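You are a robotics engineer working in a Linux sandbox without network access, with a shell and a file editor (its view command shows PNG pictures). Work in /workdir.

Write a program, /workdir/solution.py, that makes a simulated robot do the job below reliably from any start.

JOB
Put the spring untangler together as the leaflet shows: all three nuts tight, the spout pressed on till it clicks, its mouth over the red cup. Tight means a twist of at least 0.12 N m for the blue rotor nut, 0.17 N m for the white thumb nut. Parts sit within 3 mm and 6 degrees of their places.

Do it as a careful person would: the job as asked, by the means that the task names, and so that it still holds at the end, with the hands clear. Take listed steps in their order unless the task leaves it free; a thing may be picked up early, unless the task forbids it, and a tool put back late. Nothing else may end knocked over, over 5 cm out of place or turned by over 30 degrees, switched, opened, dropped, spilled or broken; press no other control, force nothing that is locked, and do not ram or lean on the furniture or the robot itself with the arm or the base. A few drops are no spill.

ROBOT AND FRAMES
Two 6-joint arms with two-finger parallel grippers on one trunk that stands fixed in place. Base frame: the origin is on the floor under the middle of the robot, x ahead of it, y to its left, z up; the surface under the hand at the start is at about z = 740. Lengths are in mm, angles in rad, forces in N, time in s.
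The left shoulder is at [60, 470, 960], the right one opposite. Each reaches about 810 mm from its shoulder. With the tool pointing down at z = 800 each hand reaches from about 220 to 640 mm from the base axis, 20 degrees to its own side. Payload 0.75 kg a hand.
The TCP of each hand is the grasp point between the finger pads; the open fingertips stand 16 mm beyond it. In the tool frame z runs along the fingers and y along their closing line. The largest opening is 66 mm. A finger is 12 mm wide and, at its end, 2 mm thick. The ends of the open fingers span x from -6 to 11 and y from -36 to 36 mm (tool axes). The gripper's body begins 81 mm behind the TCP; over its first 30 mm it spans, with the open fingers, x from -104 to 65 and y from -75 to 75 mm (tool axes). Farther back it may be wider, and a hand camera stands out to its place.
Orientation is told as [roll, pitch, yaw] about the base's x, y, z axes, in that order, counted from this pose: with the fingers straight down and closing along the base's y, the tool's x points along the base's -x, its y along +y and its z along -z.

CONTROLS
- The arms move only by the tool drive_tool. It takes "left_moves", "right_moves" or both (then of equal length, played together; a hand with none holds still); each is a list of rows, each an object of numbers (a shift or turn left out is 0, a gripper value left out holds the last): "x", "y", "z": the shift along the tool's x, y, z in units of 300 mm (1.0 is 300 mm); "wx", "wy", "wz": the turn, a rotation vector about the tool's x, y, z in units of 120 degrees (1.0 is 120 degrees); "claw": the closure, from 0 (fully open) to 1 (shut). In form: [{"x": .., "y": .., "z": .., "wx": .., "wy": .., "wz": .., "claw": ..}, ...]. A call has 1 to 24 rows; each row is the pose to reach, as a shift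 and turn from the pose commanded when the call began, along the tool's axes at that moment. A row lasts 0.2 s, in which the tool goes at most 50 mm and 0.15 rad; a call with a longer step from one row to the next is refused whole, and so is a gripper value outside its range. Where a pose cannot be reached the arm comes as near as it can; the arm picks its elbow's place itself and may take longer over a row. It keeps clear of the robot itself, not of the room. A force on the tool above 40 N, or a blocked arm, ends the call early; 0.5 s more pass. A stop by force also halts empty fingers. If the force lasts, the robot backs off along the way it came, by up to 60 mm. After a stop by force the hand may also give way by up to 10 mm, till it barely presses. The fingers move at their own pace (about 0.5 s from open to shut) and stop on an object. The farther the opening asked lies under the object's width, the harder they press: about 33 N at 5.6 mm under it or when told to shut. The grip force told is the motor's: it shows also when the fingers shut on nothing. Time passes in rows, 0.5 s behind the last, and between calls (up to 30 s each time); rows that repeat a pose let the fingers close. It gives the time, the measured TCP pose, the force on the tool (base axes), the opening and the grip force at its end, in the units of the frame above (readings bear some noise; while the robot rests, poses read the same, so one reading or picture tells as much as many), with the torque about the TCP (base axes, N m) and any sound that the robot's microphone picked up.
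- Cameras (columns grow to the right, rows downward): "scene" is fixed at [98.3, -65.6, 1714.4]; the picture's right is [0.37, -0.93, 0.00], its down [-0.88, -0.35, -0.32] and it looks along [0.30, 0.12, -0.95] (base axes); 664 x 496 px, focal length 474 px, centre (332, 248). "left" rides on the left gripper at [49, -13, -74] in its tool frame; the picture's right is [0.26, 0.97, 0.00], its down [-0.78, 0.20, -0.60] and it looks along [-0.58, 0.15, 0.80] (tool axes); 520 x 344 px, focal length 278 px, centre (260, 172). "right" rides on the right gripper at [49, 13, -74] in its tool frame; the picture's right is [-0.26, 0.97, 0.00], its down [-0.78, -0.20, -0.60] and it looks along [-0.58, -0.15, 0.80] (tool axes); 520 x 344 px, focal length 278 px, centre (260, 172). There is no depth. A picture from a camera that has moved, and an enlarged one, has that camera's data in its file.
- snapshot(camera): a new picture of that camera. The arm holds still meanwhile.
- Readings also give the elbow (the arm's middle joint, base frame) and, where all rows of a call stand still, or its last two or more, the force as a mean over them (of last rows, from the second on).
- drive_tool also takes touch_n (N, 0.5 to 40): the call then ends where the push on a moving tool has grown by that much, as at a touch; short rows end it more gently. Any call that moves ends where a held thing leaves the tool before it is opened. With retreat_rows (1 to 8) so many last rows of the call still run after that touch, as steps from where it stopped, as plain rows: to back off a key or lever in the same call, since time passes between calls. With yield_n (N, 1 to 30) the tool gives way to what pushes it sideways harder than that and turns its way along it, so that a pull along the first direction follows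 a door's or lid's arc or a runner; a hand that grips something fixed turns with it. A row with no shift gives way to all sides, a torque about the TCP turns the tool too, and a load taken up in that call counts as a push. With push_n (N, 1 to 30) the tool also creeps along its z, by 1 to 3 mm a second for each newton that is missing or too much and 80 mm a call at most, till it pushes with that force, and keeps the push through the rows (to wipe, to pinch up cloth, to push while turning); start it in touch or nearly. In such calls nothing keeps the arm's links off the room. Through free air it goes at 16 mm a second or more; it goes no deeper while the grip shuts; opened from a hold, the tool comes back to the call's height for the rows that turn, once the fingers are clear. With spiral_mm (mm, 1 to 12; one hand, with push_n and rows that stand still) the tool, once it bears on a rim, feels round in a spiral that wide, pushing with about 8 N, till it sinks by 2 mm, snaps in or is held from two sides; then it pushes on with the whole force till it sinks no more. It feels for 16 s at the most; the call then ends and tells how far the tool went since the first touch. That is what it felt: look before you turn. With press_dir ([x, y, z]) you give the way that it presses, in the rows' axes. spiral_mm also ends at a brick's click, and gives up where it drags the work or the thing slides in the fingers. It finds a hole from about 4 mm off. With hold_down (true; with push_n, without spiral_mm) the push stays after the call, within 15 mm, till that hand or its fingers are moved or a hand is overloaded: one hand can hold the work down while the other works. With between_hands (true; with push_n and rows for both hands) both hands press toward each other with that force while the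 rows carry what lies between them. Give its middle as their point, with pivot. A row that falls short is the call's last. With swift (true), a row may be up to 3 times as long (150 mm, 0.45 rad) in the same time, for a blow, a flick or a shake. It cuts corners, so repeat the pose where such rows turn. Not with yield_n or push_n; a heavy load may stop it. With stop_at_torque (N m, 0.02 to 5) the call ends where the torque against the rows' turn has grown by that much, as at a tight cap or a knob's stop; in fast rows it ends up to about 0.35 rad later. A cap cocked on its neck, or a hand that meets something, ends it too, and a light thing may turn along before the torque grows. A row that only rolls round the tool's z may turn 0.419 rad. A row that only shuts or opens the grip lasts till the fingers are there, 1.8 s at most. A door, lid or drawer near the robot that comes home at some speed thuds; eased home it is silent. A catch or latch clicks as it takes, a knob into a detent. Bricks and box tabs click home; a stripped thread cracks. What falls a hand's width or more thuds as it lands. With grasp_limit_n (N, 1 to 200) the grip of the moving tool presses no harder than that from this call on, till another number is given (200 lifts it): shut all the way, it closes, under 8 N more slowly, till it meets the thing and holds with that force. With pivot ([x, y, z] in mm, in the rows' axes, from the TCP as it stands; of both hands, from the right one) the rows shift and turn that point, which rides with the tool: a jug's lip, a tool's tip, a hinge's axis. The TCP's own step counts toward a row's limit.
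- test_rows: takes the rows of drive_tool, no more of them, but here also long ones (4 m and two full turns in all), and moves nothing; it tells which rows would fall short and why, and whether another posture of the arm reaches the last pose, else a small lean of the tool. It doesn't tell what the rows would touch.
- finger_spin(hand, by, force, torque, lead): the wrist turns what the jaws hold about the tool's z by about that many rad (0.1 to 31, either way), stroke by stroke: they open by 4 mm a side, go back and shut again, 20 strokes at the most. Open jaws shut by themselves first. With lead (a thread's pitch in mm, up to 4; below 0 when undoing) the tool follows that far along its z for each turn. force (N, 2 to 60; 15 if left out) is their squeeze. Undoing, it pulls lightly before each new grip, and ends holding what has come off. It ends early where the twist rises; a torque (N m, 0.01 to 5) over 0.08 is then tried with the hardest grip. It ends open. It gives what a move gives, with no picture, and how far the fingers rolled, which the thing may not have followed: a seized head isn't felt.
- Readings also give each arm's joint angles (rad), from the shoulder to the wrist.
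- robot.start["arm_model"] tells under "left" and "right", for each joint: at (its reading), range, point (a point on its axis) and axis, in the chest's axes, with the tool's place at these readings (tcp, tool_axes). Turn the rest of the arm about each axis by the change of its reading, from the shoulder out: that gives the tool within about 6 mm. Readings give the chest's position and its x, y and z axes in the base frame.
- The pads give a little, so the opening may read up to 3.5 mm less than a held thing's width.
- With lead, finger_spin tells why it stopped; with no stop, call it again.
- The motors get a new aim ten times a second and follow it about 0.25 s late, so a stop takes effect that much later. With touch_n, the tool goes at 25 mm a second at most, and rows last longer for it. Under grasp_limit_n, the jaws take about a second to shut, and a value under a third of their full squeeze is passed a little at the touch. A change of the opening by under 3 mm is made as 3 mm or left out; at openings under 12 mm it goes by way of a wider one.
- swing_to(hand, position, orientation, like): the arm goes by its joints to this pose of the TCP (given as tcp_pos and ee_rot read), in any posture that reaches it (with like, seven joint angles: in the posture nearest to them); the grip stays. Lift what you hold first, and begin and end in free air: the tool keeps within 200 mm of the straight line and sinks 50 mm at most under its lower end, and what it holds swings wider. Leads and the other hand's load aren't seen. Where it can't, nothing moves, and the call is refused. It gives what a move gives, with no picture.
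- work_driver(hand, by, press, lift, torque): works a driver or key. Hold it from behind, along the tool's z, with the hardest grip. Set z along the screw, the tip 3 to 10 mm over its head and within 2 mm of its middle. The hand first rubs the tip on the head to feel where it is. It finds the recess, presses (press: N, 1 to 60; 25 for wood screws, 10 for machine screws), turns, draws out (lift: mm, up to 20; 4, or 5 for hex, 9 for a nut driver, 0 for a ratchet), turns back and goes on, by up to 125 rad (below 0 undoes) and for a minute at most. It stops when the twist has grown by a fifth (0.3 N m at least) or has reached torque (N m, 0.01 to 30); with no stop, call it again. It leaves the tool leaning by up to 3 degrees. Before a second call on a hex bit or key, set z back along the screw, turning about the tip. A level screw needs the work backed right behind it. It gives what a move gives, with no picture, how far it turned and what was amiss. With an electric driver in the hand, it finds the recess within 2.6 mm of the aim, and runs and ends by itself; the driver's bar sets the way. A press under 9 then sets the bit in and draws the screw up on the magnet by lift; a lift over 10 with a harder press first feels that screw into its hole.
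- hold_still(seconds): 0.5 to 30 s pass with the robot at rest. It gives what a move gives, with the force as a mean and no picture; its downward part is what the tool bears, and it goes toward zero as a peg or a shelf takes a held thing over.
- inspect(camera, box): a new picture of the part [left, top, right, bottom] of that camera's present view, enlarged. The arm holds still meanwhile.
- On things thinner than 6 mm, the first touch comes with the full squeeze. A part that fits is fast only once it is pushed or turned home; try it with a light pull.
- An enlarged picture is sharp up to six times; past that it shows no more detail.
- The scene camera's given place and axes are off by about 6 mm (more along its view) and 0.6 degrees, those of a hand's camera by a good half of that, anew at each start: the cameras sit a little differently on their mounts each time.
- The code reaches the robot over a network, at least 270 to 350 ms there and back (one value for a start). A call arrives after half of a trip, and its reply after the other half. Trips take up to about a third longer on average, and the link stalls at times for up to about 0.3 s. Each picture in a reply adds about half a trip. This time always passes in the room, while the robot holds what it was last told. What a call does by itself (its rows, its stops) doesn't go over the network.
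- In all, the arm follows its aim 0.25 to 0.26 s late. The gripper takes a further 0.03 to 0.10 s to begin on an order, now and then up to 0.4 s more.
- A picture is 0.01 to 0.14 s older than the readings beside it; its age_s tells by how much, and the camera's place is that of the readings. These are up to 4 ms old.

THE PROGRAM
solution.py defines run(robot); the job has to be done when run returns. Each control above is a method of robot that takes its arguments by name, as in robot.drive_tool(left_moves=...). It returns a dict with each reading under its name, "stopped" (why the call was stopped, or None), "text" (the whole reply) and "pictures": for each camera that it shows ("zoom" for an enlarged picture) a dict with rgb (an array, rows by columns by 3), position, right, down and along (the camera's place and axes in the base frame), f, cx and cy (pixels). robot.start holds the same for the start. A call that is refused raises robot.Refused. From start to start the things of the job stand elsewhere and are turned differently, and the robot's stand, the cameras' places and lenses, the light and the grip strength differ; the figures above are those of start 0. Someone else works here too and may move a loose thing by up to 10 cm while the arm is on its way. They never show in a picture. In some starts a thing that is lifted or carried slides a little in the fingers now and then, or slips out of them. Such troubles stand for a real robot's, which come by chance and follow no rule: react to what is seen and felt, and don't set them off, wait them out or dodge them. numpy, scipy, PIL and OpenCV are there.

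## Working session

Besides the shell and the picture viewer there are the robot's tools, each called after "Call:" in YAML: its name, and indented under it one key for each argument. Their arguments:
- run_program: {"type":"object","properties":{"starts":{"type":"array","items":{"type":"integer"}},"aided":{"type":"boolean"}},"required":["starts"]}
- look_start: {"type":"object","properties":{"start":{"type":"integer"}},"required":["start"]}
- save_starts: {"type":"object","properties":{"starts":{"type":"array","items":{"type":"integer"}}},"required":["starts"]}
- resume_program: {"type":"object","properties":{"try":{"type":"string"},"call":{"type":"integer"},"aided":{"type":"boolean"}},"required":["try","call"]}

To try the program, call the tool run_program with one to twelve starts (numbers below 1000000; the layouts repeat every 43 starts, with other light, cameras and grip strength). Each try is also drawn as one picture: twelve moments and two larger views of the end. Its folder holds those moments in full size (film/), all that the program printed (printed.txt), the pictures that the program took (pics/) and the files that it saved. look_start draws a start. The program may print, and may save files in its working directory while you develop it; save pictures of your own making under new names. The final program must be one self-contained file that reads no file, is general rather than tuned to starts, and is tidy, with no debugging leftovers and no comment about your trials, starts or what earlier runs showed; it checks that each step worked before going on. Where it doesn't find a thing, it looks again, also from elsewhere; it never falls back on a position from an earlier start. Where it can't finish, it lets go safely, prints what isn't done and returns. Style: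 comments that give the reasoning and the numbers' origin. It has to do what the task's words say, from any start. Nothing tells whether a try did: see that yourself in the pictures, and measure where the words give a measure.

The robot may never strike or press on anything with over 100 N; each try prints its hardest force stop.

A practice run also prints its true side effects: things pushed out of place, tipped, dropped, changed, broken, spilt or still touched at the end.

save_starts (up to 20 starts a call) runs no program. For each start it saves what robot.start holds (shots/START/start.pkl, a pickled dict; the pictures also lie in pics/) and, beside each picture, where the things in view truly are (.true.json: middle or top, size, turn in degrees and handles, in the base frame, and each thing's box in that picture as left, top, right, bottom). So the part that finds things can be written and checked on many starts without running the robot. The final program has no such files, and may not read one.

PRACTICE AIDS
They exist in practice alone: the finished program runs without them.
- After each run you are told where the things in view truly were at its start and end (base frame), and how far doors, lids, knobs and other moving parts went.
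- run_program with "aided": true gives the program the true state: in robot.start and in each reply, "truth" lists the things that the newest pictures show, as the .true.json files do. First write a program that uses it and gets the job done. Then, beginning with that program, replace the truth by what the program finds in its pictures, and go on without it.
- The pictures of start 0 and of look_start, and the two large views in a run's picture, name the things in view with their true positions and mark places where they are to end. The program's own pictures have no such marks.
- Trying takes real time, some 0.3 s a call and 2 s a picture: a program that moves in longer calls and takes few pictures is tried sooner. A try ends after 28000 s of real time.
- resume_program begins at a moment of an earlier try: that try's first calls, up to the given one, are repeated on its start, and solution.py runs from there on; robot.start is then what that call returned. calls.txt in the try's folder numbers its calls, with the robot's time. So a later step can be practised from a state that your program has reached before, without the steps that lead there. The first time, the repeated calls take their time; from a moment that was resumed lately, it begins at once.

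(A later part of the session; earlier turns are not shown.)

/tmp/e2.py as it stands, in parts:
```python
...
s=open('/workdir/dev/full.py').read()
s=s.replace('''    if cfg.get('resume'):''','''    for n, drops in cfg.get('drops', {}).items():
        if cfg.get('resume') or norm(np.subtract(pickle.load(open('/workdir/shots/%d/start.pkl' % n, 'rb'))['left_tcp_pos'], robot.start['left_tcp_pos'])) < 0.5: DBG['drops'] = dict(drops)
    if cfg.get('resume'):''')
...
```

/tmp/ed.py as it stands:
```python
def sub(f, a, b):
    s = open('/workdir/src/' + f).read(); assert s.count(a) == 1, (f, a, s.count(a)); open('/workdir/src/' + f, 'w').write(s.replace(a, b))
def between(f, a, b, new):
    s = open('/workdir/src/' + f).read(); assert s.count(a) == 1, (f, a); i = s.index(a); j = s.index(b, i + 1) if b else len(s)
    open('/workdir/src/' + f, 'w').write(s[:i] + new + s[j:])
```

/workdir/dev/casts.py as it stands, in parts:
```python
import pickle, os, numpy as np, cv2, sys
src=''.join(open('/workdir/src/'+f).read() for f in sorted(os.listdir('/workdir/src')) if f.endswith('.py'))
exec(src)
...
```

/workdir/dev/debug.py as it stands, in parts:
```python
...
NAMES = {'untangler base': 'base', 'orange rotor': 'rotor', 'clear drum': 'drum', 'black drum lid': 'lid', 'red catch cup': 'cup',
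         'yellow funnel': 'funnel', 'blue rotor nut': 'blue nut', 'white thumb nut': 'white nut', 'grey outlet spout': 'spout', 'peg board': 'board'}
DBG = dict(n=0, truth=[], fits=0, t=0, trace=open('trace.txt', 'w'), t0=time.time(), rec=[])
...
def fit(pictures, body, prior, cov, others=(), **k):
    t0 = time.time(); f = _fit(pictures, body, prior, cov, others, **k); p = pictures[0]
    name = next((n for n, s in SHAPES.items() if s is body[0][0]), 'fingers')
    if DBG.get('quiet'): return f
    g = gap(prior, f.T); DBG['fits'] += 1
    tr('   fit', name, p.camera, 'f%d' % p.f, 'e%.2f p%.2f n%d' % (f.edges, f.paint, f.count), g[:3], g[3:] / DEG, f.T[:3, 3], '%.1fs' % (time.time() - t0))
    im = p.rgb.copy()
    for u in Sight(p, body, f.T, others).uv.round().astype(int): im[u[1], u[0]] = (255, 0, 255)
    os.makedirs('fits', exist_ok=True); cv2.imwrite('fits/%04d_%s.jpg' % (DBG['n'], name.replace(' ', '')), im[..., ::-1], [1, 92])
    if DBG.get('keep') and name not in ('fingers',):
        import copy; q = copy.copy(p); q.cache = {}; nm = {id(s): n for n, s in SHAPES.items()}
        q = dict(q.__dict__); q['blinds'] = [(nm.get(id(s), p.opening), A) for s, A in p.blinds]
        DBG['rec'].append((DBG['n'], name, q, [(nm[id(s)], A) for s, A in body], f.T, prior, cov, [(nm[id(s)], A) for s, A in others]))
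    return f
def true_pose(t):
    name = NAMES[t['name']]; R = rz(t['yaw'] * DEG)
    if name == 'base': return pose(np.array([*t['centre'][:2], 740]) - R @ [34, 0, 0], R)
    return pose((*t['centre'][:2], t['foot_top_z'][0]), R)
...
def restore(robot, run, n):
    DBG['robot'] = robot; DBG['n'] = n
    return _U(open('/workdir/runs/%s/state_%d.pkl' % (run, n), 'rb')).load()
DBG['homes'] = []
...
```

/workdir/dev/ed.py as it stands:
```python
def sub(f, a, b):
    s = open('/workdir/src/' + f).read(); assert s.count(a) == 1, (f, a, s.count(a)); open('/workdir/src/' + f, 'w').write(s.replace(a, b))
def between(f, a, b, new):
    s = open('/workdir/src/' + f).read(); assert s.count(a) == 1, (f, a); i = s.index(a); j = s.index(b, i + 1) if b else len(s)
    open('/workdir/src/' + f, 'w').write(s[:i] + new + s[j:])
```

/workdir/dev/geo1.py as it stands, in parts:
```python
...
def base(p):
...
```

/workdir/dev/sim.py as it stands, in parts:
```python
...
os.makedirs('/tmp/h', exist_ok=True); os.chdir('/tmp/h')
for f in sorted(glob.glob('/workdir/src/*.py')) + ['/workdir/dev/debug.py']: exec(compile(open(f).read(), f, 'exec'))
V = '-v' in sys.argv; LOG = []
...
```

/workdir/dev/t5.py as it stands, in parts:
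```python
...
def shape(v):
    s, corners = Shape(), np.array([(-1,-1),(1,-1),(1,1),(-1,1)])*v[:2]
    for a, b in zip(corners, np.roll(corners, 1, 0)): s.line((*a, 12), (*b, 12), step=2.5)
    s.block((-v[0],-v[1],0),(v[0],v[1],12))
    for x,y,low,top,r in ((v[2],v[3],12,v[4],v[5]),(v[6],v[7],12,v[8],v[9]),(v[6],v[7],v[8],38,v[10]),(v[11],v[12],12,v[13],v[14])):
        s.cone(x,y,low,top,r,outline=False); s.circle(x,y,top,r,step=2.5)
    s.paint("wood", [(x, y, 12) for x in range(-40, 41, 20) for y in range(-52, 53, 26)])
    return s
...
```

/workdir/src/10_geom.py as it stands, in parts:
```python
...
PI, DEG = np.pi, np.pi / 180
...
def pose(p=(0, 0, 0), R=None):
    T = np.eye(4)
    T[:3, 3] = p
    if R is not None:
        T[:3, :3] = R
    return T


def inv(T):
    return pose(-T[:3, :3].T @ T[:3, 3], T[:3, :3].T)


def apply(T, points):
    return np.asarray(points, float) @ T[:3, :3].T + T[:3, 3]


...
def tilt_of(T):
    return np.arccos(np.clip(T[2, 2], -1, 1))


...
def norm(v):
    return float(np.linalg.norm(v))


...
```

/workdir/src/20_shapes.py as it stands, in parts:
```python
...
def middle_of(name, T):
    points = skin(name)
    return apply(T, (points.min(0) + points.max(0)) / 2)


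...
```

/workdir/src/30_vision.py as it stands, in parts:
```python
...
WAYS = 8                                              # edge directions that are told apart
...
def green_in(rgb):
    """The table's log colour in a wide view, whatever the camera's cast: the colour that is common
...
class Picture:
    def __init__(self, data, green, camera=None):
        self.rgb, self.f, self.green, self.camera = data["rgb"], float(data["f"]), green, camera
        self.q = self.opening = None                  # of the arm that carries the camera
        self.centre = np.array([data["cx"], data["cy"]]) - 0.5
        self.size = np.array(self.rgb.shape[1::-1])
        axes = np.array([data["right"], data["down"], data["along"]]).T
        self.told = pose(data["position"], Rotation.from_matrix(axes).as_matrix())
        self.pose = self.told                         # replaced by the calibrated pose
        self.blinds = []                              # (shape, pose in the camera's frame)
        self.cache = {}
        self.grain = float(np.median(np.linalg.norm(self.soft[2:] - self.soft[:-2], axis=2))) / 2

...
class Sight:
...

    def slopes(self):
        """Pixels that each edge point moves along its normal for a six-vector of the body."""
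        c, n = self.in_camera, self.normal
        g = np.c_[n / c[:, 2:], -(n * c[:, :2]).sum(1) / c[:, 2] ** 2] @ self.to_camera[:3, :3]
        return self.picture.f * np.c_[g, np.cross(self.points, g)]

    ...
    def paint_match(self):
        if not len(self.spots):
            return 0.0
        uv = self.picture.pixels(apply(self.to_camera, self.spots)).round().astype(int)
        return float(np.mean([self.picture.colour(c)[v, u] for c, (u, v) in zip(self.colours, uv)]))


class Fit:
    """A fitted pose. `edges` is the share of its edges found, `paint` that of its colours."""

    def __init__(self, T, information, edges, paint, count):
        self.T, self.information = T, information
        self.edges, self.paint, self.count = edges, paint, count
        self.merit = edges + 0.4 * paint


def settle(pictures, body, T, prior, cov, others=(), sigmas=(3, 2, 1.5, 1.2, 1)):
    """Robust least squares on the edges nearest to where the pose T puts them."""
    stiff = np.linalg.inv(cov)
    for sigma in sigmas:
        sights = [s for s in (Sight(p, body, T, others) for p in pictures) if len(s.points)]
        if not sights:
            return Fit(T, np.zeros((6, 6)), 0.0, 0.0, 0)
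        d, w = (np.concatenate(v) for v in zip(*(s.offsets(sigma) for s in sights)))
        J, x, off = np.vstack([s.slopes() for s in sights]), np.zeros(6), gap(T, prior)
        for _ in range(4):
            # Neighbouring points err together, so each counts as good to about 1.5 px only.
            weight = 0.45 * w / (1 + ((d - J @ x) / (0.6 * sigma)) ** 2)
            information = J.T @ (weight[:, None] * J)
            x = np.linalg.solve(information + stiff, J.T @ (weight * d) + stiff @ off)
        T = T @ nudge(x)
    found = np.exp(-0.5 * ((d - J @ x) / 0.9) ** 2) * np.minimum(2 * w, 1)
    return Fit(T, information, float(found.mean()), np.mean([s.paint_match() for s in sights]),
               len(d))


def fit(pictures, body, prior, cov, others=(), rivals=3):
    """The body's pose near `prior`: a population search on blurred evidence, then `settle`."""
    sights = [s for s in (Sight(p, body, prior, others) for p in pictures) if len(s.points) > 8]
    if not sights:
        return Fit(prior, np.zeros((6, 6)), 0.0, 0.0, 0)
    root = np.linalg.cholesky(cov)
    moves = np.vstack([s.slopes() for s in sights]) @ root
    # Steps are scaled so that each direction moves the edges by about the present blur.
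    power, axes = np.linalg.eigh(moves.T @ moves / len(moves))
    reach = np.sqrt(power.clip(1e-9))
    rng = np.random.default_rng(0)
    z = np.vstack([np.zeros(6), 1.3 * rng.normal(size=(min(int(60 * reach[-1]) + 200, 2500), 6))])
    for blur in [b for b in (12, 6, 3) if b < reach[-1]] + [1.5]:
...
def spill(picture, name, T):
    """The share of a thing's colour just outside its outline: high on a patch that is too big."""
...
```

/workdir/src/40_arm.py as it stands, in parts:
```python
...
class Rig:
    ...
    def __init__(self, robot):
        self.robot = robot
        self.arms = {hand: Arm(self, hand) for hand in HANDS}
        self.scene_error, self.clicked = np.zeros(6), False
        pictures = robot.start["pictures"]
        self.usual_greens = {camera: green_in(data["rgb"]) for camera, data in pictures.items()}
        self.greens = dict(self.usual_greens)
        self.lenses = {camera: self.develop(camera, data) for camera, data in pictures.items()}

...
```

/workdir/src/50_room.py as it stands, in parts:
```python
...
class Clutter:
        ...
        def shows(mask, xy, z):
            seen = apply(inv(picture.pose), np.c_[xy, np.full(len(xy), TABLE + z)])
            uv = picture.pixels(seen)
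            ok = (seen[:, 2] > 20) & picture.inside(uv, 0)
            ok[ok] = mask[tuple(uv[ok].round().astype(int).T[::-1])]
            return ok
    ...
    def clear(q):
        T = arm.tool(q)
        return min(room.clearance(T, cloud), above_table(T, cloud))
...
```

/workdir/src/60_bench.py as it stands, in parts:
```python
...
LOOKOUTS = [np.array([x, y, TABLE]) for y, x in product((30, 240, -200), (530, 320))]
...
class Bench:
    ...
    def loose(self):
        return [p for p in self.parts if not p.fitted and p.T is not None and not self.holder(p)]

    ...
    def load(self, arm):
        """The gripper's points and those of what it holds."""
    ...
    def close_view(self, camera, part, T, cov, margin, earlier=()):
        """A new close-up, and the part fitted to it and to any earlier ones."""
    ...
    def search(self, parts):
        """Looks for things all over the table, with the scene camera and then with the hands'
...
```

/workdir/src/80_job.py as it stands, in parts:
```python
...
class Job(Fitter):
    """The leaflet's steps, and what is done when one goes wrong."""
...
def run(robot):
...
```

```bash
cd /workdir && cat src/80_job.py; sed -n 1,200p src/25_parts.py | head -150
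```

```text
# ------------------------------------------------------------------------------------- the job

class Job(Fitter):
    """The leaflet's steps, and what is done when one goes wrong."""

    def steps(self):
        rotor, blue, drum, lid, white, twin, cup, spout, funnel = self.parts
        # One white nut alone would tip the lid, so the first waits just over its seat.
        return [("calibrate the cameras on the base", self.calibrate),
                ("find the parts", self.survey),
                ("draw the base into reach", self.draw_base_near),
                ("put the rotor on", lambda: self.add(rotor)),
                ("screw the blue nut tight", lambda: self.add_nut(blue)),
                ("put the drum on", lambda: self.add(drum)),
                ("put the lid on", lambda: self.add(lid)),
                ("run the first white nut down", lambda: self.add_nut(white, 0.6)),
                ("screw the second white nut tight", lambda: self.add_nut(twin)),
                ("screw the first white nut tight", lambda: self.add_nut(white)),
                ("put the cup in its dish", lambda: self.add(cup)),
                ("press the spout on", lambda: self.add(spout)),
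                ("put the funnel in its socket", lambda: self.add(funnel)),
                ("look the work over", self.look_over)]

    def survey(self):
        for part in self.search([self.board, *self.parts]):
            log(f"  the {part.name} doesn't show yet")

    def add(self, part):
        """Fits a part, unless that is done, and sees that it sits right."""
        arm = self.takers(part)[0]
        self.free_hands(but=part)
        if not part.fitted:
            self.choose(part)
            if not self.placings(part):
                self.draw_base_near()
            arm = self.fetch(part)
            self.put_on(part, arm)
            if part.name == "spout":
                self.press_home(part, arm)
            part.fitted, part.height = True, THREAD * (part.name in TWIST)
            self.let_go(arm)
            self.back_off(arm)
        self.confirm(part, arm)

    def add_nut(self, part, stop_short=0.0):
        if not part.fitted:
            self.add(part)
        self.free_hands()
        self.screw(part, stop_short)

    def choose(self, part):
        """Makes sure that the part's whereabouts are known; of two alike, it gets the handier."""
        if self.holder(part):
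            return
        shoulder = SHOULDER[self.takers(part)[0].hand]
        alike = [p for p in self.loose() if p.name == part.name]
        if alike:
            nearest = min(alike, key=lambda p: norm(p.T[:3, 3] - shoulder))
            part.T, nearest.T = nearest.T, part.T
        elif self.search([part]):
            raise Trouble(f"the {part.name} is nowhere to be seen")

    def look_over(self):
        """The parts that a later step might have brushed against."""
        for part in self.parts[-3:]:
            self.add(part)

    def withdraw(self, arm):
        """Gets a hand out of whatever it is in or on."""
        room, cloud = self.room(extra=[self.outline(self.other(arm))]), self.load(arm)
        if min(room.clearance(arm.tool(), cloud), above_table(arm.tool(), cloud)) > 15:
            return
        arm.relax()
        if arm.holding:
            self.lift(arm, 32)
        else:
            arm.open_to(arm.opening + 8, grasp_limit_n=200)
            self.back_off(arm)

    def recover(self, afresh):
        """Frees the hands, with `afresh` also of what they hold, and takes stock."""
        self.course = []
        for arm in sorted(self.arms.values(), key=lambda arm: bool(arm.holding)):
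            self.withdraw(arm)
            if arm.holding and afresh:
                self.put_away(arm, self.takers(arm.holding[0]))
            if not arm.holding:
                self.park(arm)
        if self.calibrated:
            self.review()

    def review(self):
        """Something has moved, so other things may have, too."""
        lost = [p for p in self.parts if not p.fitted and not self.holder(p) and p.T is None]
        due = next((p for p in self.parts if not p.fitted), None)
        known = [self.base, *self.loose()]
        if due in lost and due.astray:
            self.search_on_top(due)
            lost = [p for p in lost if p.T is None]
        for arm in self.arms.values():
            self.park(arm)
        unseen = [p for p in known if not convincing(
            p.name, self.close_view("scene", p, p.T, resting(p, p.T, 1.0), 12)[1])]
        for part in unseen:                           # it may only be hidden from the scene camera
            arm = self.watcher(part.T[:3, 3])
            if part is self.base:
                self.find_base(arm)
            else:
                self.look_from_above(arm, middle_of(part.name, part.T))
                lost += [part] * (not self.update(arm, part, 3.0))
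        self.search(lost)

    def persist(self, step):
        for attempt in range(6):
            try:
                if attempt:
                    self.recover(afresh=attempt % 2 == 0)
                step()
                return True
            except Trouble as trouble:
                log(f"  {trouble}")
        return False

    def leave(self):
        """Sets down what is still held and takes the hands away."""
        for arm in sorted(self.arms.values(), key=lambda arm: bool(arm.holding)):
            for move in (self.withdraw, lambda arm: arm.holding and self.put_away(arm, []), self.park):
                try:
                    move(arm)
                except Trouble as trouble:
                    log(f"  {trouble}")


def run(robot):
    job = Job(robot)
    steps = job.steps()
    while steps:
        log(steps[0][0])
        if not job.persist(steps[0][1]):
            break
        steps.pop(0)
    job.leave()
    for doubt in sorted(job.doubts):
        log("In doubt:", doubt)
    log("Not done: " + "; ".join(title for title, _ in steps) if steps else "All steps are done.")


# ------------------------------------------------------------------------------ parts and holds

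class Hold:
    """A way to grip a part: the tool's pose in the part's frame, and the width between the pads."""

    def __init__(self, contact, closing, approach, width, beyond=6.0, pad=PAD_X, fits=True, cost=0.0):
        R = np.array([np.cross(closing, approach), closing, approach]).T
        self.G = pose(contact - R @ (pad, 0, FINGER_TIP - beyond), R)
        self.contact, self.width, self.beyond, self.cost = contact, width, beyond, cost
        self.fits = fits                              # whether the part can be assembled so
        self.opening, self.margin = min(width + 13, WIDEST), 2.5      # margin: to its neighbours

    def slid(self, G):
        """This hold as it has really turned out."""
        hold = copy(self)
        hold.G = G
        return hold

    def snug(self):
        """This hold for a tight spot: the fingers open less and don't go as deep."""
        hold = self.slid(self.G @ pose((0, 0, 2.5 - self.beyond)))
        hold.opening, hold.margin = self.width + 6.5, 1.4
        return hold


def fan(contact, closing, approach, width, leans, both=False, **details):
    """Holds that lean about the closing line, so that the pads stay flat on the part."""
    closings = [np.array(closing, float)] + both * [-np.array(closing, float)]
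    return [Hold(np.array(contact, float), c, turn(np.multiply(closing, lean * DEG)) @ approach,
                 width, **details) for c in closings for lean in leans]


def make_holds():
    x, y, down = np.eye(3)[0], np.eye(3)[1], -UP
    upright = (0, 15, -15, 30, -30, 42, -42, 52, -52)
    fallen = (70, -70, 90, -90, 110, -110, 135, -135, 160, -160, 180)
    holds = {
        "rotor": (fan((20, 0, 11.5), y, down, 3, upright[:3], beyond=5)
                  + fan((21, 0, 11.5), y, down, 3, upright[:7], True, beyond=2.5, fits=False, cost=1)),
        "drum": fan((0, 38.5, 62), y, down, 3, upright, True, beyond=7),
        "lid": [h for a in np.arange(12) * PI / 6
                for h in fan((SOCKET_X, 0, 17), rz(a) @ y, down, 24.8, upright[:7], beyond=5.5)],
        "spout": fan((3, 0, 25.5), y, down, 15.8, (0, 12, -12), True),
        "base": []}
    for a in np.arange(24) * PI / 12:                 # round things, which let the base swivel
        holds["base"] += fan((DISH_X, 0, 72), rz(a) @ y, down, 57, upright)
        holds["base"] += fan((0, 0, 90), rz(a) @ y, down, 7.8, upright, cost=2)
    for side in (1, -1):
        for along in (30, 38, 46):
            holds["spout"] += fan((along, 0, SPOUT_RISE), UP, side * y, 15.8, upright, True,
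                                  beyond=4.5, fits=False)
        for leg, width in (((SPOUT_SPAN, 0, 3), 15.8), ((0, 0, 8), 22)):
            holds["spout"] += fan(leg, x, side * y, width, upright, True, beyond=4.5, fits=False,
                                  cost=2)
    for name, height, width in (("cup", 36, 48), ("funnel", 47, 56)):
        holds[name] = fan((0, 0, height), y, down, width, upright)
        holds[name] += fan((0, 0, height), y, down, width, fallen, fits=False)
    for name, width in (("blue nut", 23), ("white nut", 24.4)):
        # To be spun, a nut has to sit on the wrist's axis.
        holds[name] = fan((0, 0, 10), y, down, width, (0,), pad=0)
        holds[name] += fan((0, 0, 10), y, down, width, upright[1:] + fallen, fits=False)
    return holds


HOLDS = make_holds()
ROUND = [pose(R=rz(a)) for a in np.arange(24) * PI / 12]
# Turns about its own axis that leave a part looking the same.
SAME = {"rotor": ROUND[::6], **dict.fromkeys(("lid", "spout", "base", "board"), ROUND[:1])}


class Part:
    """`place` is its pose on the base, `entry` how far above that it meets what it goes on."""

    def __init__(self, name, place=(0, 0, 0), entry=0.0):
        self.name, self.shape = name, SHAPES[name]
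        self.place, self.entry = pose(place), entry
        self.hover = 45.0 if name == "drum" else entry + 16           # the drum, over the rotor
        self.T, self.fitted = None, False             # T: where it lies; None while not known
        self.hold = self.came_from = None             # how and where it was last picked up
        self.astray = False                           # whether it may have landed on the untangler
        self.height, self.tight = 0.0, False          # of a nut on its thread
        self.same = SAME.get(name, ROUND)
        self.turns = ROUND if name == "rotor" else self.same          # that it may be fitted with


def make_parts():
    """In the leaflet's order."""
    hub, lid = COLLAR_TOP + ROTOR_HEIGHT, RING_TOP + DRUM_HEIGHT
    return [Part("rotor", (0, 0, COLLAR_TOP), SHAFT_TIP - COLLAR_TOP),
            Part("blue nut", (0, 0, hub), SHAFT_TIP - hub),
            Part("drum", (0, 0, RING_TOP), DISC_TOP - RING_TOP),
            Part("lid", (0, 0, lid), ROD_TIP - lid),
            Part("white nut", (0, ROD_Y, LID_TOP), ROD_TIP - LID_TOP),
            Part("white nut", (0, -ROD_Y, LID_TOP), ROD_TIP - LID_TOP),
            Part("cup", (DISH_X, 0, DISH_FLOOR), DISH_TOP - DISH_FLOOR),
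            Part("spout", (SPIGOT_X, 0, LID_TOP), SPIGOT_TOP - LID_THICK),
            Part("funnel", (SOCKET_X, 0, lid + SOCKET_TOP - FUNNEL_SUNK), FUNNEL_SUNK)]


# Thin plastic is held gently, in N.
GRIP_LIMIT = {"cup": 12, "funnel": 12}


def laid(name, R):
    """The pose in which a thing in this attitude touches the table, centred on the origin."""
    points = skin(name) @ R[:3, :3].T
    low, high = points.min(0), points.max(0)
    return pose(-np.r_[(low + high)[:2] / 2, low[2]], R[:3, :3])


def make_rests():
    """The attitudes in which each thing can lie on the table, the usual one first."""
    side, over = ry(PI / 2), rx(PI)
    # On its side the funnel rests on its band and the tip of its stem, the spout on its collar.
    rests = {"blue nut": [side, over], "white nut": [side, over], "cup": [side, over],
             "rotor": [over], "lid": [over], "drum": [side], "base": [], "board": [],
             "funnel": [ry(np.arctan2(42, 20)), over]}
    rests = {name: [np.eye(3)] + more for name, more in rests.items()}
    rests["spout"] = [ry(2.5 * DEG) @ rx(side * 90 * DEG) for side in (1, -1)]
    return {name: [laid(name, R) for R in rests[name]] for name in rests}


RESTS = make_rests()


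def levelled(name, T):
    """T set exactly to a resting attitude, if it is within 4 degrees of one."""
    middle = skin(name).mean(0)
    for rest in RESTS[name] if name != "spout" else []:
        up = T[:3, :3] @ rest[2, :3]
        if name not in SAME:                          # a round thing rests at any turn
            up = T[:3, :3] @ np.r_[unit(T[2, :2] + 1e-9) * norm(rest[2, :2]), rest[2, 2]]
        if up[2] > np.cos(4 * DEG):
            R = turn(np.cross(up, UP)) @ T[:3, :3]
            return pose(apply(T, middle) - R @ middle, R)
    return T


def spinless(part, cov):
    """Takes the freedom to turn about its own axis from a round thing: no picture shows it."""
    if part.name in SAME:
        return cov
    keep = np.diag([1, 1, 1, 1, 1, 0.0])
    return keep @ cov @ keep + spread(0.01, 0.01)


def perched(name, T):
    """Whether a thing is up on the untangler rather than down on the table."""
```

```bash
cd /workdir && export OMP_NUM_THREADS=1 OPENBLAS_NUM_THREADS=1 && python - <<'E'
import sys; sys.path.insert(0,'dev')
from ed import *
sub('30_vision.py','''    """A fitted pose. `edges` is the share of its edges found, `paint` that of its colours."""

    def __init__(self, T, information, edges, paint, count):
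        self.T, self.information = T, information
        self.edges, self.paint, self.count = edges, paint, count
''','''    """A fitted pose. `edges` is the share of its edges found, `paint` that of its colours, and
    `all_round` the share of edges found in the direction that does worst."""

    def __init__(self, T, information=np.zeros((6, 6)), edges=0.0, paint=0.0, count=0, all_round=0.0):
        self.T, self.information = T, information
        self.edges, self.paint, self.count, self.all_round = edges, paint, count, all_round
''')
sub('30_vision.py','return Fit(T, np.zeros((6, 6)), 0.0, 0.0, 0)','return Fit(T)')
sub('30_vision.py','return Fit(prior, np.zeros((6, 6)), 0.0, 0.0, 0)','return Fit(prior)')
sub('60_bench.py','Fit(T, np.zeros((6, 6)), 0.0, 0.0, 0)','Fit(T)')
sub('30_vision.py','''    return Fit(T, information, float(found.mean()), np.mean([s.paint_match() for s in sights]),
               len(d))''','''    angles = np.arange(WAYS) * PI / WAYS
    ways = (np.vstack([s.normal for s in sights]) @ [np.cos(angles), np.sin(angles)]) ** 4 + 1e-9
    return Fit(T, information, float(found.mean()), np.mean([s.paint_match() for s in sights]),
               len(d), float((found @ ways / ways.sum(0)).min()))''')
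E
sed -i "s/'e%.2f p%.2f n%d' % (f.edges, f.paint, f.count)/'e%.2f p%.2f a%.2f n%d' % (f.edges, f.paint, f.all_round, f.count)/" dev/debug.py
cat dev/st.py; head -5 runs/032_start21/calls.txt; ls runs/032_start21 | tr '\n' ' '; ls runs/032_start21/pics | sed -n 130,150p | tr '\n' ' '; cat shots/21/pics/000_scene.true.json | head -c 600
```

```text
# st.py run call name : why can't this part be gripped in a saved state; draws the map to pics/a.png
import sys; RUN, N, NAME = sys.argv[1], int(sys.argv[2]), sys.argv[3]; sys.argv=['x']
exec(open('/workdir/dev/sim.py').read().split("if __name__")[0])
job = restore(None, RUN, N); job.__class__ = Sim
draw_map(job, '/tmp/h/m.png'); cv2.imwrite('/workdir/pics/a.png', cv2.imread('/tmp/h/m.png')[60:, 100:900])
exec('for p in job.loose():' + open('/workdir/dev/why.py').read().split('for p in job.loose():')[1])
1 2.7 s drive_tool
2 6.2 s drive_tool
3 6.6 s inspect
4 7.4 s inspect
5 8.1 s inspect
calls.txt film film.png fits homes.pkl log.txt map.png moves.pkl pics printed.txt solution.py state_0.pkl state_163.pkl state_87.pkl trace.txt 125_zoom.png 126_zoom.json 126_zoom.png 127_zoom.json 127_zoom.png 129_zoom.json 129_zoom.png 130_zoom.json 130_zoom.png 131_zoom.json 131_zoom.png 132_zoom.json 132_zoom.png 133_zoom.json 133_zoom.png 134_zoom.json 134_zoom.png 135_zoom.json 135_zoom.png 136_zoom.json 136_zoom.png {"time_s": 0.0, "things": [{"name": "untangler base", "centre": [531.0, 102.0, 823.0], "size": [184.0, 124.0, 166.0], "yaw": -9.0, "tilt": 0, "foot_top_z": [740.0, 906.0], "box": [189, 177, 320, 290]}, {"name": "orange rotor", "centre": [347.0, 176.0, 748.0], "size": [58.0, 56.0, 16.0], "yaw": -97.0, "tilt": 0, "foot_top_z": [740.0, 756.0], "box": [301, 327, 334, 364]}, {"name": "clear drum", "centre": [585.0, 269.0, 775.0],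 "size": [80.0, 80.0, 70.0], "yaw": 74.0, "tilt": 0, "foot_top_z": [740.0, 810.0], "box": [125, 268, 188, 326]}, {"name": "black drum lid", "centre": [403.0, 292.0, 751.0],
```

```bash
cd /workdir && export OMP_NUM_THREADS=1 OPENBLAS_NUM_THREADS=1 && cat > dev/resurvey.py <<'E'
# resurvey.py run... : repeats the scene camera's survey on recorded pictures
import sys, os, glob, json, re
RUNS = sys.argv[1:]; os.makedirs('/tmp/rs', exist_ok=True); os.chdir('/tmp/rs')
src = ''.join(open('/workdir/src/' + f).read() for f in sorted(os.listdir('/workdir/src')) if f.endswith('.py'))
exec(src + open('/workdir/dev/debug.py').read()); DBG['quiet'] = True
LOOKOUTS.clear(); Job.park = lambda *a: None
for RUN in RUNS:
    d = '/workdir/runs/' + RUN; st = sorted(int(f[6:-4]) for f in os.listdir(d) if f.startswith('state_'))
    if len(st) < 3: continue
    job = restore(None, RUN, st[1]); lens = job.rig.lenses['scene']; pics = []
    if not hasattr(job.rig, 'usual_greens'): job.rig.usual_greens = {c: green_in(p.rgb) for c, p in job.rig.lenses.items()}
    for f in glob.glob(d + '/pics/*_zoom.json'):
        n = int(os.path.basename(f).split('_')[0]); j = json.load(open(f))
        if st[1] < n <= st[2] and norm(np.array(j['position']) - lens.told[:3, 3]) < 1:
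            k = j['f'] / lens.f; size = np.array(cv2.imread(f[:-4] + 'png').shape[1::-1]); lo = lens.centre + .5 - np.array([j['cx'], j['cy']]) / k
            pics.append((np.r_[lo, lo + size / k], j, f[:-4] + 'png'))
    def call(name, camera=None, box=None):
        box = np.array([0, 0, *lens.size]) if box is None else box
        b, j, f = min(pics, key=lambda p: abs(p[0] - box).sum()); z = dict(j, rgb=cv2.imread(f)[..., ::-1].copy())
        return dict(pictures=dict(zoom=z, scene=z))
    job.rig.call = call
    truth = [t for t in json.load(open('/workdir/shots/%s/pics/000_scene.true.json' % RUN.split('start')[1]))['things'] if t['name'] in NAMES]
    for c in ('left', 'right'):
        truth += [t for t in json.load(open('/workdir/shots/%s/pics/000_%s.true.json' % (RUN.split('start')[1], c)))['things'] if t['name'] in NAMES]
    E = job.base.T @ inv(true_pose(next(t for t in truth if NAMES[t['name']] == 'base')))
    def off(name, T): return min([999] + [norm(apply(E, t['centre']) - middle_of(name, T)) for t in truth if NAMES[t['name']] == name])
    def view(camera, part, T, *a, **k):
        p, f = Job.close_view(job, camera, part, T, *a, **k)
        if f.edges > 0.42: print('FIT', RUN, part.name.replace(' ', '_'), '%.0f %.2f %.2f %.2f %.2f %d %.0f' % (off(part.name, f.T), f.edges, f.paint, f.all_round, spill(p, part.name, f.T), f.count, tilt_of(f.T) / DEG))
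        return p, f
    job.close_view = view
    miss = job.search([job.board, *job.parts])
    print('RES', RUN, 'missing', [p.name for p in miss], 'wrong', [(p.name, round(off(p.name, p.T))) for p in job.loose() if off(p.name, p.T) > 9], flush=True)
E
R=$(cd runs; ls -d 032_start* 031_start* | tr '\n' ' '); A=$(echo $R | cut -d' ' -f1-12); B=$(echo $R | cut -d' ' -f13-)
(python dev/resurvey.py $A > /tmp/rs1.txt 2>&1 & python dev/resurvey.py $B > /tmp/rs2.txt 2>&1; wait); cat /tmp/rs[12].txt | grep -v ^FIT | cut -c1-200
```

```text
RES 031_start12 missing [] wrong []
RES 031_start13 missing ['white nut', 'cup'] wrong []
RES 031_start15 missing ['drum'] wrong [('spout', 12)]
RES 031_start16 missing ['cup'] wrong []
RES 031_start18 missing [] wrong []
RES 031_start19 missing [] wrong []
RES 031_start3 missing [] wrong []
RES 031_start4 missing [] wrong [('white nut', 267)]
RES 031_start5 missing ['blue nut', 'cup'] wrong [('white nut', 232), ('white nut', 209)]
RES 031_start6 missing [] wrong []
RES 031_start8 missing [] wrong [('drum', 227), ('white nut', 280)]
RES 031_start9 missing [] wrong []
RES 032_start20 missing ['drum', 'cup'] wrong []
RES 032_start21 missing ['drum'] wrong [('white nut', 184)]
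RES 032_start22 missing [] wrong []
RES 032_start23 missing ['funnel'] wrong []
RES 032_start24 missing [] wrong []
RES 032_start25 missing [] wrong [('white nut', 317)]
RES 032_start26 missing ['white nut', 'cup'] wrong []
RES 032_start27 missing [] wrong []
RES 032_start28 missing [] wrong []
RES 032_start29 missing [] wrong []
RES 032_start31 missing ['cup'] wrong [('white nut', 75)]
```

```bash
cd /workdir && cat /tmp/rs[12].txt | grep ^FIT | awk '$5>0.45 && ($6>0.45||$3=="drum")' > /tmp/f.txt; python - <<'E'
import numpy as np, collections
R=[l.split() for l in open('/tmp/f.txt')]
for nm in sorted({r[2] for r in R}):
    good=np.array([[float(x) for x in r[3:]] for r in R if r[2]==nm and float(r[3])<5]); 
    print(nm,len(good),'allround q',np.quantile(good[:,3],[0,.05,.2,.5]).round(2),'spill q',np.quantile(good[:,4],[.5,.9,1]).round(2))
print('off e p a spill n tilt')
for r in R:
    if float(r[3])>=9 and r[2] not in('spout',): print(' '.join(r[1:]))
print('low'); 
for r in R:
    if float(r[3])<5 and float(r[6])<.3: print(' '.join(r[1:]))
E
```

```text
blue_nut 36 allround q [0.39 0.44 0.48 0.74] spill q [0.   0.   0.02]
board 22 allround q [0.51 0.72 0.76 0.82] spill q [0. 0. 0.]
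cup 38 allround q [0.02 0.34 0.72 0.94] spill q [0.   0.   0.05]
drum 19 allround q [0.61 0.63 0.69 0.75] spill q [0. 0. 0.]
funnel 22 allround q [0.62 0.78 0.79 0.91] spill q [0.   0.   0.11]
lid 35 allround q [0.45 0.52 0.59 0.67] spill q [0.   0.09 0.27]
rotor 45 allround q [0.52 0.52 0.58 0.83] spill q [0. 0. 0.]
spout 36 allround q [0.44 0.52 0.58 0.62] spill q [0.   0.   0.02]
white_nut 98 allround q [0.39 0.45 0.49 0.72] spill q [0.  0.  0.6]
off e p a spill n tilt
031_start12 drum 179 0.46 0.00 0.33 0.00 196 0
031_start12 white_nut 153 0.71 1.00 0.08 0.62 129 91
031_start12 white_nut 153 0.71 1.00 0.08 0.62 129 91
031_start12 funnel 19 0.50 0.98 0.36 0.01 211 179
031_start12 funnel 29 0.49 0.85 0.45 0.09 300 63
031_start13 drum 586 0.46 0.00 0.15 0.00 440 94
031_start13 drum 134 0.65 0.00 0.44 0.00 300 93
031_start13 funnel 30 0.65 0.84 0.57 0.10 307 63
031_start13 funnel 19 0.59 0.98 0.45 0.00 223 179
031_start15 board 999 0.83 1.00 0.77 0.00 245 0
031_start15 rotor 16 0.61 1.00 0.51 0.02 178 180
031_start15 blue_nut 12 0.90 0.96 0.80 0.00 130 1
031_start15 lid 19 0.67 1.00 0.54 0.16 336 180
031_start16 funnel 17 0.54 1.00 0.31 0.00 213 178
031_start16 funnel 23 0.46 0.86 0.41 0.03 311 62
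031_start18 drum 334 0.51 0.00 0.48 0.00 432 89
031_start18 white_nut 164 0.46 1.00 0.36 0.27 167 90
031_start18 white_nut 164 0.46 1.00 0.36 0.27 167 90
031_start18 funnel 12 0.52 0.98 0.35 0.01 174 180
031_start19 drum 276 0.59 0.00 0.15 0.01 425 88
031_start19 drum 609 0.53 0.00 0.07 0.00 440 89
031_start19 drum 168 0.51 0.00 0.37 0.00 127 1
031_start19 white_nut 215 0.80 1.00 0.10 0.50 120 92
031_start19 white_nut 215 0.80 1.00 0.10 0.50 120 92
031_start19 funnel 33 0.57 0.85 0.54 0.19 310 64
031_start19 funnel 23 0.56 1.00 0.39 0.04 223 179
031_start3 white_nut 245 0.57 0.97 0.20 0.37 175 88
031_start3 white_nut 250 0.61 0.85 0.07 0.42 185 88
031_start3 white_nut 245 0.57 0.97 0.20 0.37 175 88
031_start3 white_nut 250 0.61 0.85 0.07 0.42 185 88
031_start3 funnel 10 0.57 1.00 0.32 0.00 115 179
031_start4 blue_nut 237 0.51 0.96 0.23 0.20 37 90
031_start4 white_nut 266 0.49 0.92 0.39 0.38 135 0
031_start4 white_nut 266 0.49 0.92 0.39 0.38 135 0
031_start4 funnel 12 0.46 1.00 0.41 0.08 228 179
031_start5 drum 603 0.54 0.00 0.09 0.00 153 82
031_start5 white_nut 232 0.68 1.00 0.14 0.57 136 90
031_start5 white_nut 215 0.66 1.00 0.08 0.58 136 90
031_start5 white_nut 208 0.85 1.00 0.24 0.62 136 87
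031_start5 funnel 10 0.46 1.00 0.27 0.02 149 179
031_start6 drum 217 0.50 0.00 0.41 0.00 189 1
031_start6 white_nut 152 0.72 1.00 0.06 0.52 135 91
031_start6 white_nut 162 0.72 1.00 0.10 0.61 132 91
031_start6 white_nut 171 0.50 0.72 0.45 0.16 134 0
031_start6 white_nut 152 0.72 1.00 0.06 0.52 135 91
031_start6 white_nut 162 0.72 1.00 0.10 0.61 132 91
031_start6 white_nut 171 0.50 0.72 0.45 0.16 134 0
031_start6 funnel 33 0.52 1.00 0.43 0.20 169 64
031_start6 funnel 22 0.65 1.00 0.37 0.01 88 179
031_start8 drum 227 0.72 0.00 0.62 0.00 49 0
031_start8 drum 158 0.56 0.00 0.41 0.00 440 94
031_start8 white_nut 280 0.86 1.00 0.15 0.70 140 93
031_start8 white_nut 75 0.54 1.00 0.52 0.47 121 91
031_start8 white_nut 280 0.86 1.00 0.15 0.70 140 93
031_start8 white_nut 75 0.54 1.00 0.52 0.47 121 91
031_start8 funnel 22 0.51 0.99 0.32 0.00 183 178
031_start9 white_nut 291 0.48 0.94 0.30 0.12 147 90
031_start9 white_nut 341 0.74 1.00 0.06 0.25 138 92
031_start9 white_nut 362 0.52 0.73 0.35 0.13 135 0
031_start9 white_nut 291 0.48 0.94 0.30 0.12 147 90
031_start9 white_nut 341 0.74 1.00 0.06 0.25 138 92
031_start9 white_nut 362 0.52 0.73 0.35 0.13 135 0
031_start9 funnel 31 0.52 0.86 0.47 0.15 309 62
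031_start9 funnel 20 0.51 1.00 0.35 0.02 225 179
032_start20 white_nut 290 0.71 1.00 0.04 0.25 150 92
032_start20 white_nut 290 0.71 1.00 0.04 0.25 150 92
032_start20 funnel 17 0.50 1.00 0.33 0.01 199 179
032_start21 white_nut 292 0.73 1.00 0.09 0.50 143 91
032_start21 white_nut 184 0.74 1.00 0.59 0.47 131 91
032_start21 white_nut 292 0.73 1.00 0.09 0.50 143 91
032_start21 white_nut 184 0.74 1.00 0.59 0.47 131 91
032_start22 drum 153 0.77 0.00 0.53 0.00 266 93
032_start22 white_nut 216 0.73 1.00 0.07 0.46 139 92
032_start22 white_nut 229 0.76 1.00 0.00 0.52 147 92
032_start22 white_nut 216 0.73 1.00 0.07 0.46 139 92
032_start22 white_nut 229 0.76 1.00 0.00 0.52 147 92
032_start23 white_nut 379 0.85 1.00 0.12 0.63 140 91
032_start23 white_nut 374 0.85 1.00 0.06 0.54 140 91
032_start23 white_nut 379 0.85 1.00 0.12 0.63 140 91
032_start23 white_nut 374 0.85 1.00 0.06 0.54 140 91
032_start24 drum 279 0.60 0.00 0.08 0.00 300 89
032_start24 funnel 19 0.50 1.00 0.28 0.04 153 179
032_start25 white_nut 317 0.74 1.00 0.09 0.53 144 86
032_start25 white_nut 317 0.74 1.00 0.09 0.53 144 86
032_start25 funnel 14 0.89 0.90 0.84 0.00 143 0
032_start25 funnel 43 0.81 0.93 0.76 0.35 73 64
032_start25 funnel 32 0.76 1.00 0.59 0.01 49 180
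032_start27 drum 253 0.52 0.00 0.43 0.00 439 91
032_start27 white_nut 109 0.97 1.00 0.25 0.62 105 89
032_start27 white_nut 100 0.83 1.00 0.00 0.50 111 89
032_start27 white_nut 109 0.97 1.00 0.25 0.62 105 89
032_start27 white_nut 100 0.83 1.00 0.00 0.50 111 89
032_start27 funnel 17 0.46 0.95 0.32 0.00 89 179
032_start28 drum 139 0.74 0.00 0.23 0.00 266 91
032_start28 white_nut 200 0.73 1.00 0.48 0.51 127 91
032_start28 white_nut 213 0.74 1.00 0.07 0.43 133 91
032_start28 white_nut 200 0.73 1.00 0.48 0.51 127 91
032_start28 white_nut 213 0.74 1.00 0.07 0.43 133 91
032_start28 funnel 18 0.53 0.99 0.42 0.01 167 180
032_start29 drum 370 0.50 0.00 0.27 0.00 428 87
032_start29 white_nut 179 0.73 1.00 0.02 0.52 137 90
032_start29 white_nut 163 0.75 1.00 0.14 0.49 137 90
032_start29 white_nut 179 0.73 1.00 0.02 0.52 137 90
032_start29 white_nut 163 0.75 1.00 0.14 0.49 137 90
032_start29 funnel 17 0.60 1.00 0.44 0.00 205 180
032_start29 funnel 28 0.50 0.86 0.44 0.07 309 63
032_start31 drum 155 0.61 0.00 0.58 0.00 203 92
032_start31 drum 644 0.49 0.00 0.34 0.00 440 94
032_start31 lid 270 0.52 1.00 0.15 0.12 80 180
032_start31 white_nut 67 0.53 1.00 0.11 0.60 124 90
032_start31 white_nut 75 0.73 1.00 0.05 0.42 124 92
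032_start31 white_nut 67 0.53 1.00 0.11 0.60 124 90
032_start31 white_nut 75 0.73 1.00 0.05 0.42 124 92
032_start31 funnel 18 0.49 0.99 0.30 0.02 229 179
low
032_start27 cup 2 0.48 1.00 0.02 0.04 198 90
```

```bash
cd /workdir && export OMP_NUM_THREADS=1 OPENBLAS_NUM_THREADS=1 && python - <<'E'
import sys; sys.path.insert(0,'dev')
from ed import *
between('30_vision.py','    angles = np.arange(WAYS) * PI / WAYS\n    ways','    return Fit(T, information','''    angles = np.arange(WAYS) * 2 * PI / WAYS
    outward = np.vstack([s.outward() for s in sights])
    ways = (outward @ [np.cos(angles), np.sin(angles)]).clip(0) ** 3
    all_round = ((found @ ways + 1) / (ways.sum(0) + 2)).min()     # a hidden side counts as half
''')
sub('30_vision.py','len(d), float((found @ ways / ways.sum(0)).min()))','len(d), all_round)')
sub('30_vision.py','''    def slopes(self):''','''    def outward(self):
        """The edges' normals, turned to point away from the middle of what shows."""
        middle = (self.uv.min(0) + self.uv.max(0)) / 2
        return self.normal * np.sign(((self.uv - middle) * self.normal).sum(1, keepdims=True))

    def slopes(self):''')
sub('30_vision.py','the share of edges found in the direction that does worst','the share of edges found on the side that does worst')
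E
cat > dev/rs.sh <<'E'
cd /workdir; export OMP_NUM_THREADS=1 OPENBLAS_NUM_THREADS=1
R=$(cd runs; ls -d $@ | tr '\n' ' '); N=$(( ($(echo $R | wc -w)+1)/2 )); A=$(echo $R | cut -d' ' -f1-$N); B=$(echo $R | cut -d' ' -f$((N+1))-)
(python dev/resurvey.py $A > /tmp/rs1.txt 2>&1 & python dev/resurvey.py $B > /tmp/rs2.txt 2>&1; wait); cat /tmp/rs[12].txt | grep -v ^FIT | grep -v "missing \[\] wrong \[\]" | cut -c1-200
cat /tmp/rs[12].txt | grep ^FIT | awk '$5>0.45 && ($6>0.45||$3=="drum")' | sort -u > /tmp/f.txt
E
chmod +x dev/rs.sh; dev/rs.sh '031_start*' '032_start*' >/dev/null; python - <<'E'
import numpy as np, collections
R=[l.split() for l in open('/tmp/f.txt')]
for nm in sorted({r[2] for r in R}):
    good=np.array([[float(x) for x in r[3:]] for r in R if r[2]==nm and float(r[3])<5 and (float(r[-1])<30 or nm=='spout')]); bad=np.array([[float(x) for x in r[3:]] for r in R if r[2]==nm and float(r[3])>40]).reshape(-1,7)
    print(nm,len(good),'allround q',np.quantile(good[:,3],[0,.05,.2,.5]).round(2),'bad',np.sort(bad[:,3]))
E
```

```text
blue_nut 22 allround q [0.5  0.53 0.67 0.72] bad [0.28]
board 22 allround q [0.46 0.55 0.6  0.74] bad [0.78]
cup 17 allround q [0.5  0.5  0.63 0.92] bad []
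drum 19 allround q [0.48 0.51 0.58 0.71] bad [0.01 0.02 0.04 0.05 0.06 0.09 0.1  0.11 0.11 0.13 0.13 0.15 0.18 0.22
 0.31 0.32 0.33 0.5 ]
funnel 21 allround q [0.5  0.5  0.58 0.83] bad [0.5]
lid 23 allround q [0.41 0.5  0.6  0.67] bad [0.14]
rotor 23 allround q [0.76 0.78 0.81 0.84] bad []
spout 36 allround q [0.29 0.4  0.46 0.52] bad [0.12 0.15 0.17 0.35]
white_nut 39 allround q [0.5  0.5  0.67 0.73] bad [0.04 0.04 0.04 0.05 0.06 0.06 0.07 0.07 0.1  0.1  0.1  0.12 0.12 0.13
 0.13 0.15 0.17 0.17 0.21 0.21 0.21 0.22 0.23 0.24 0.26 0.28 0.28 0.3
 0.3  0.31 0.37 0.41 0.42]
```

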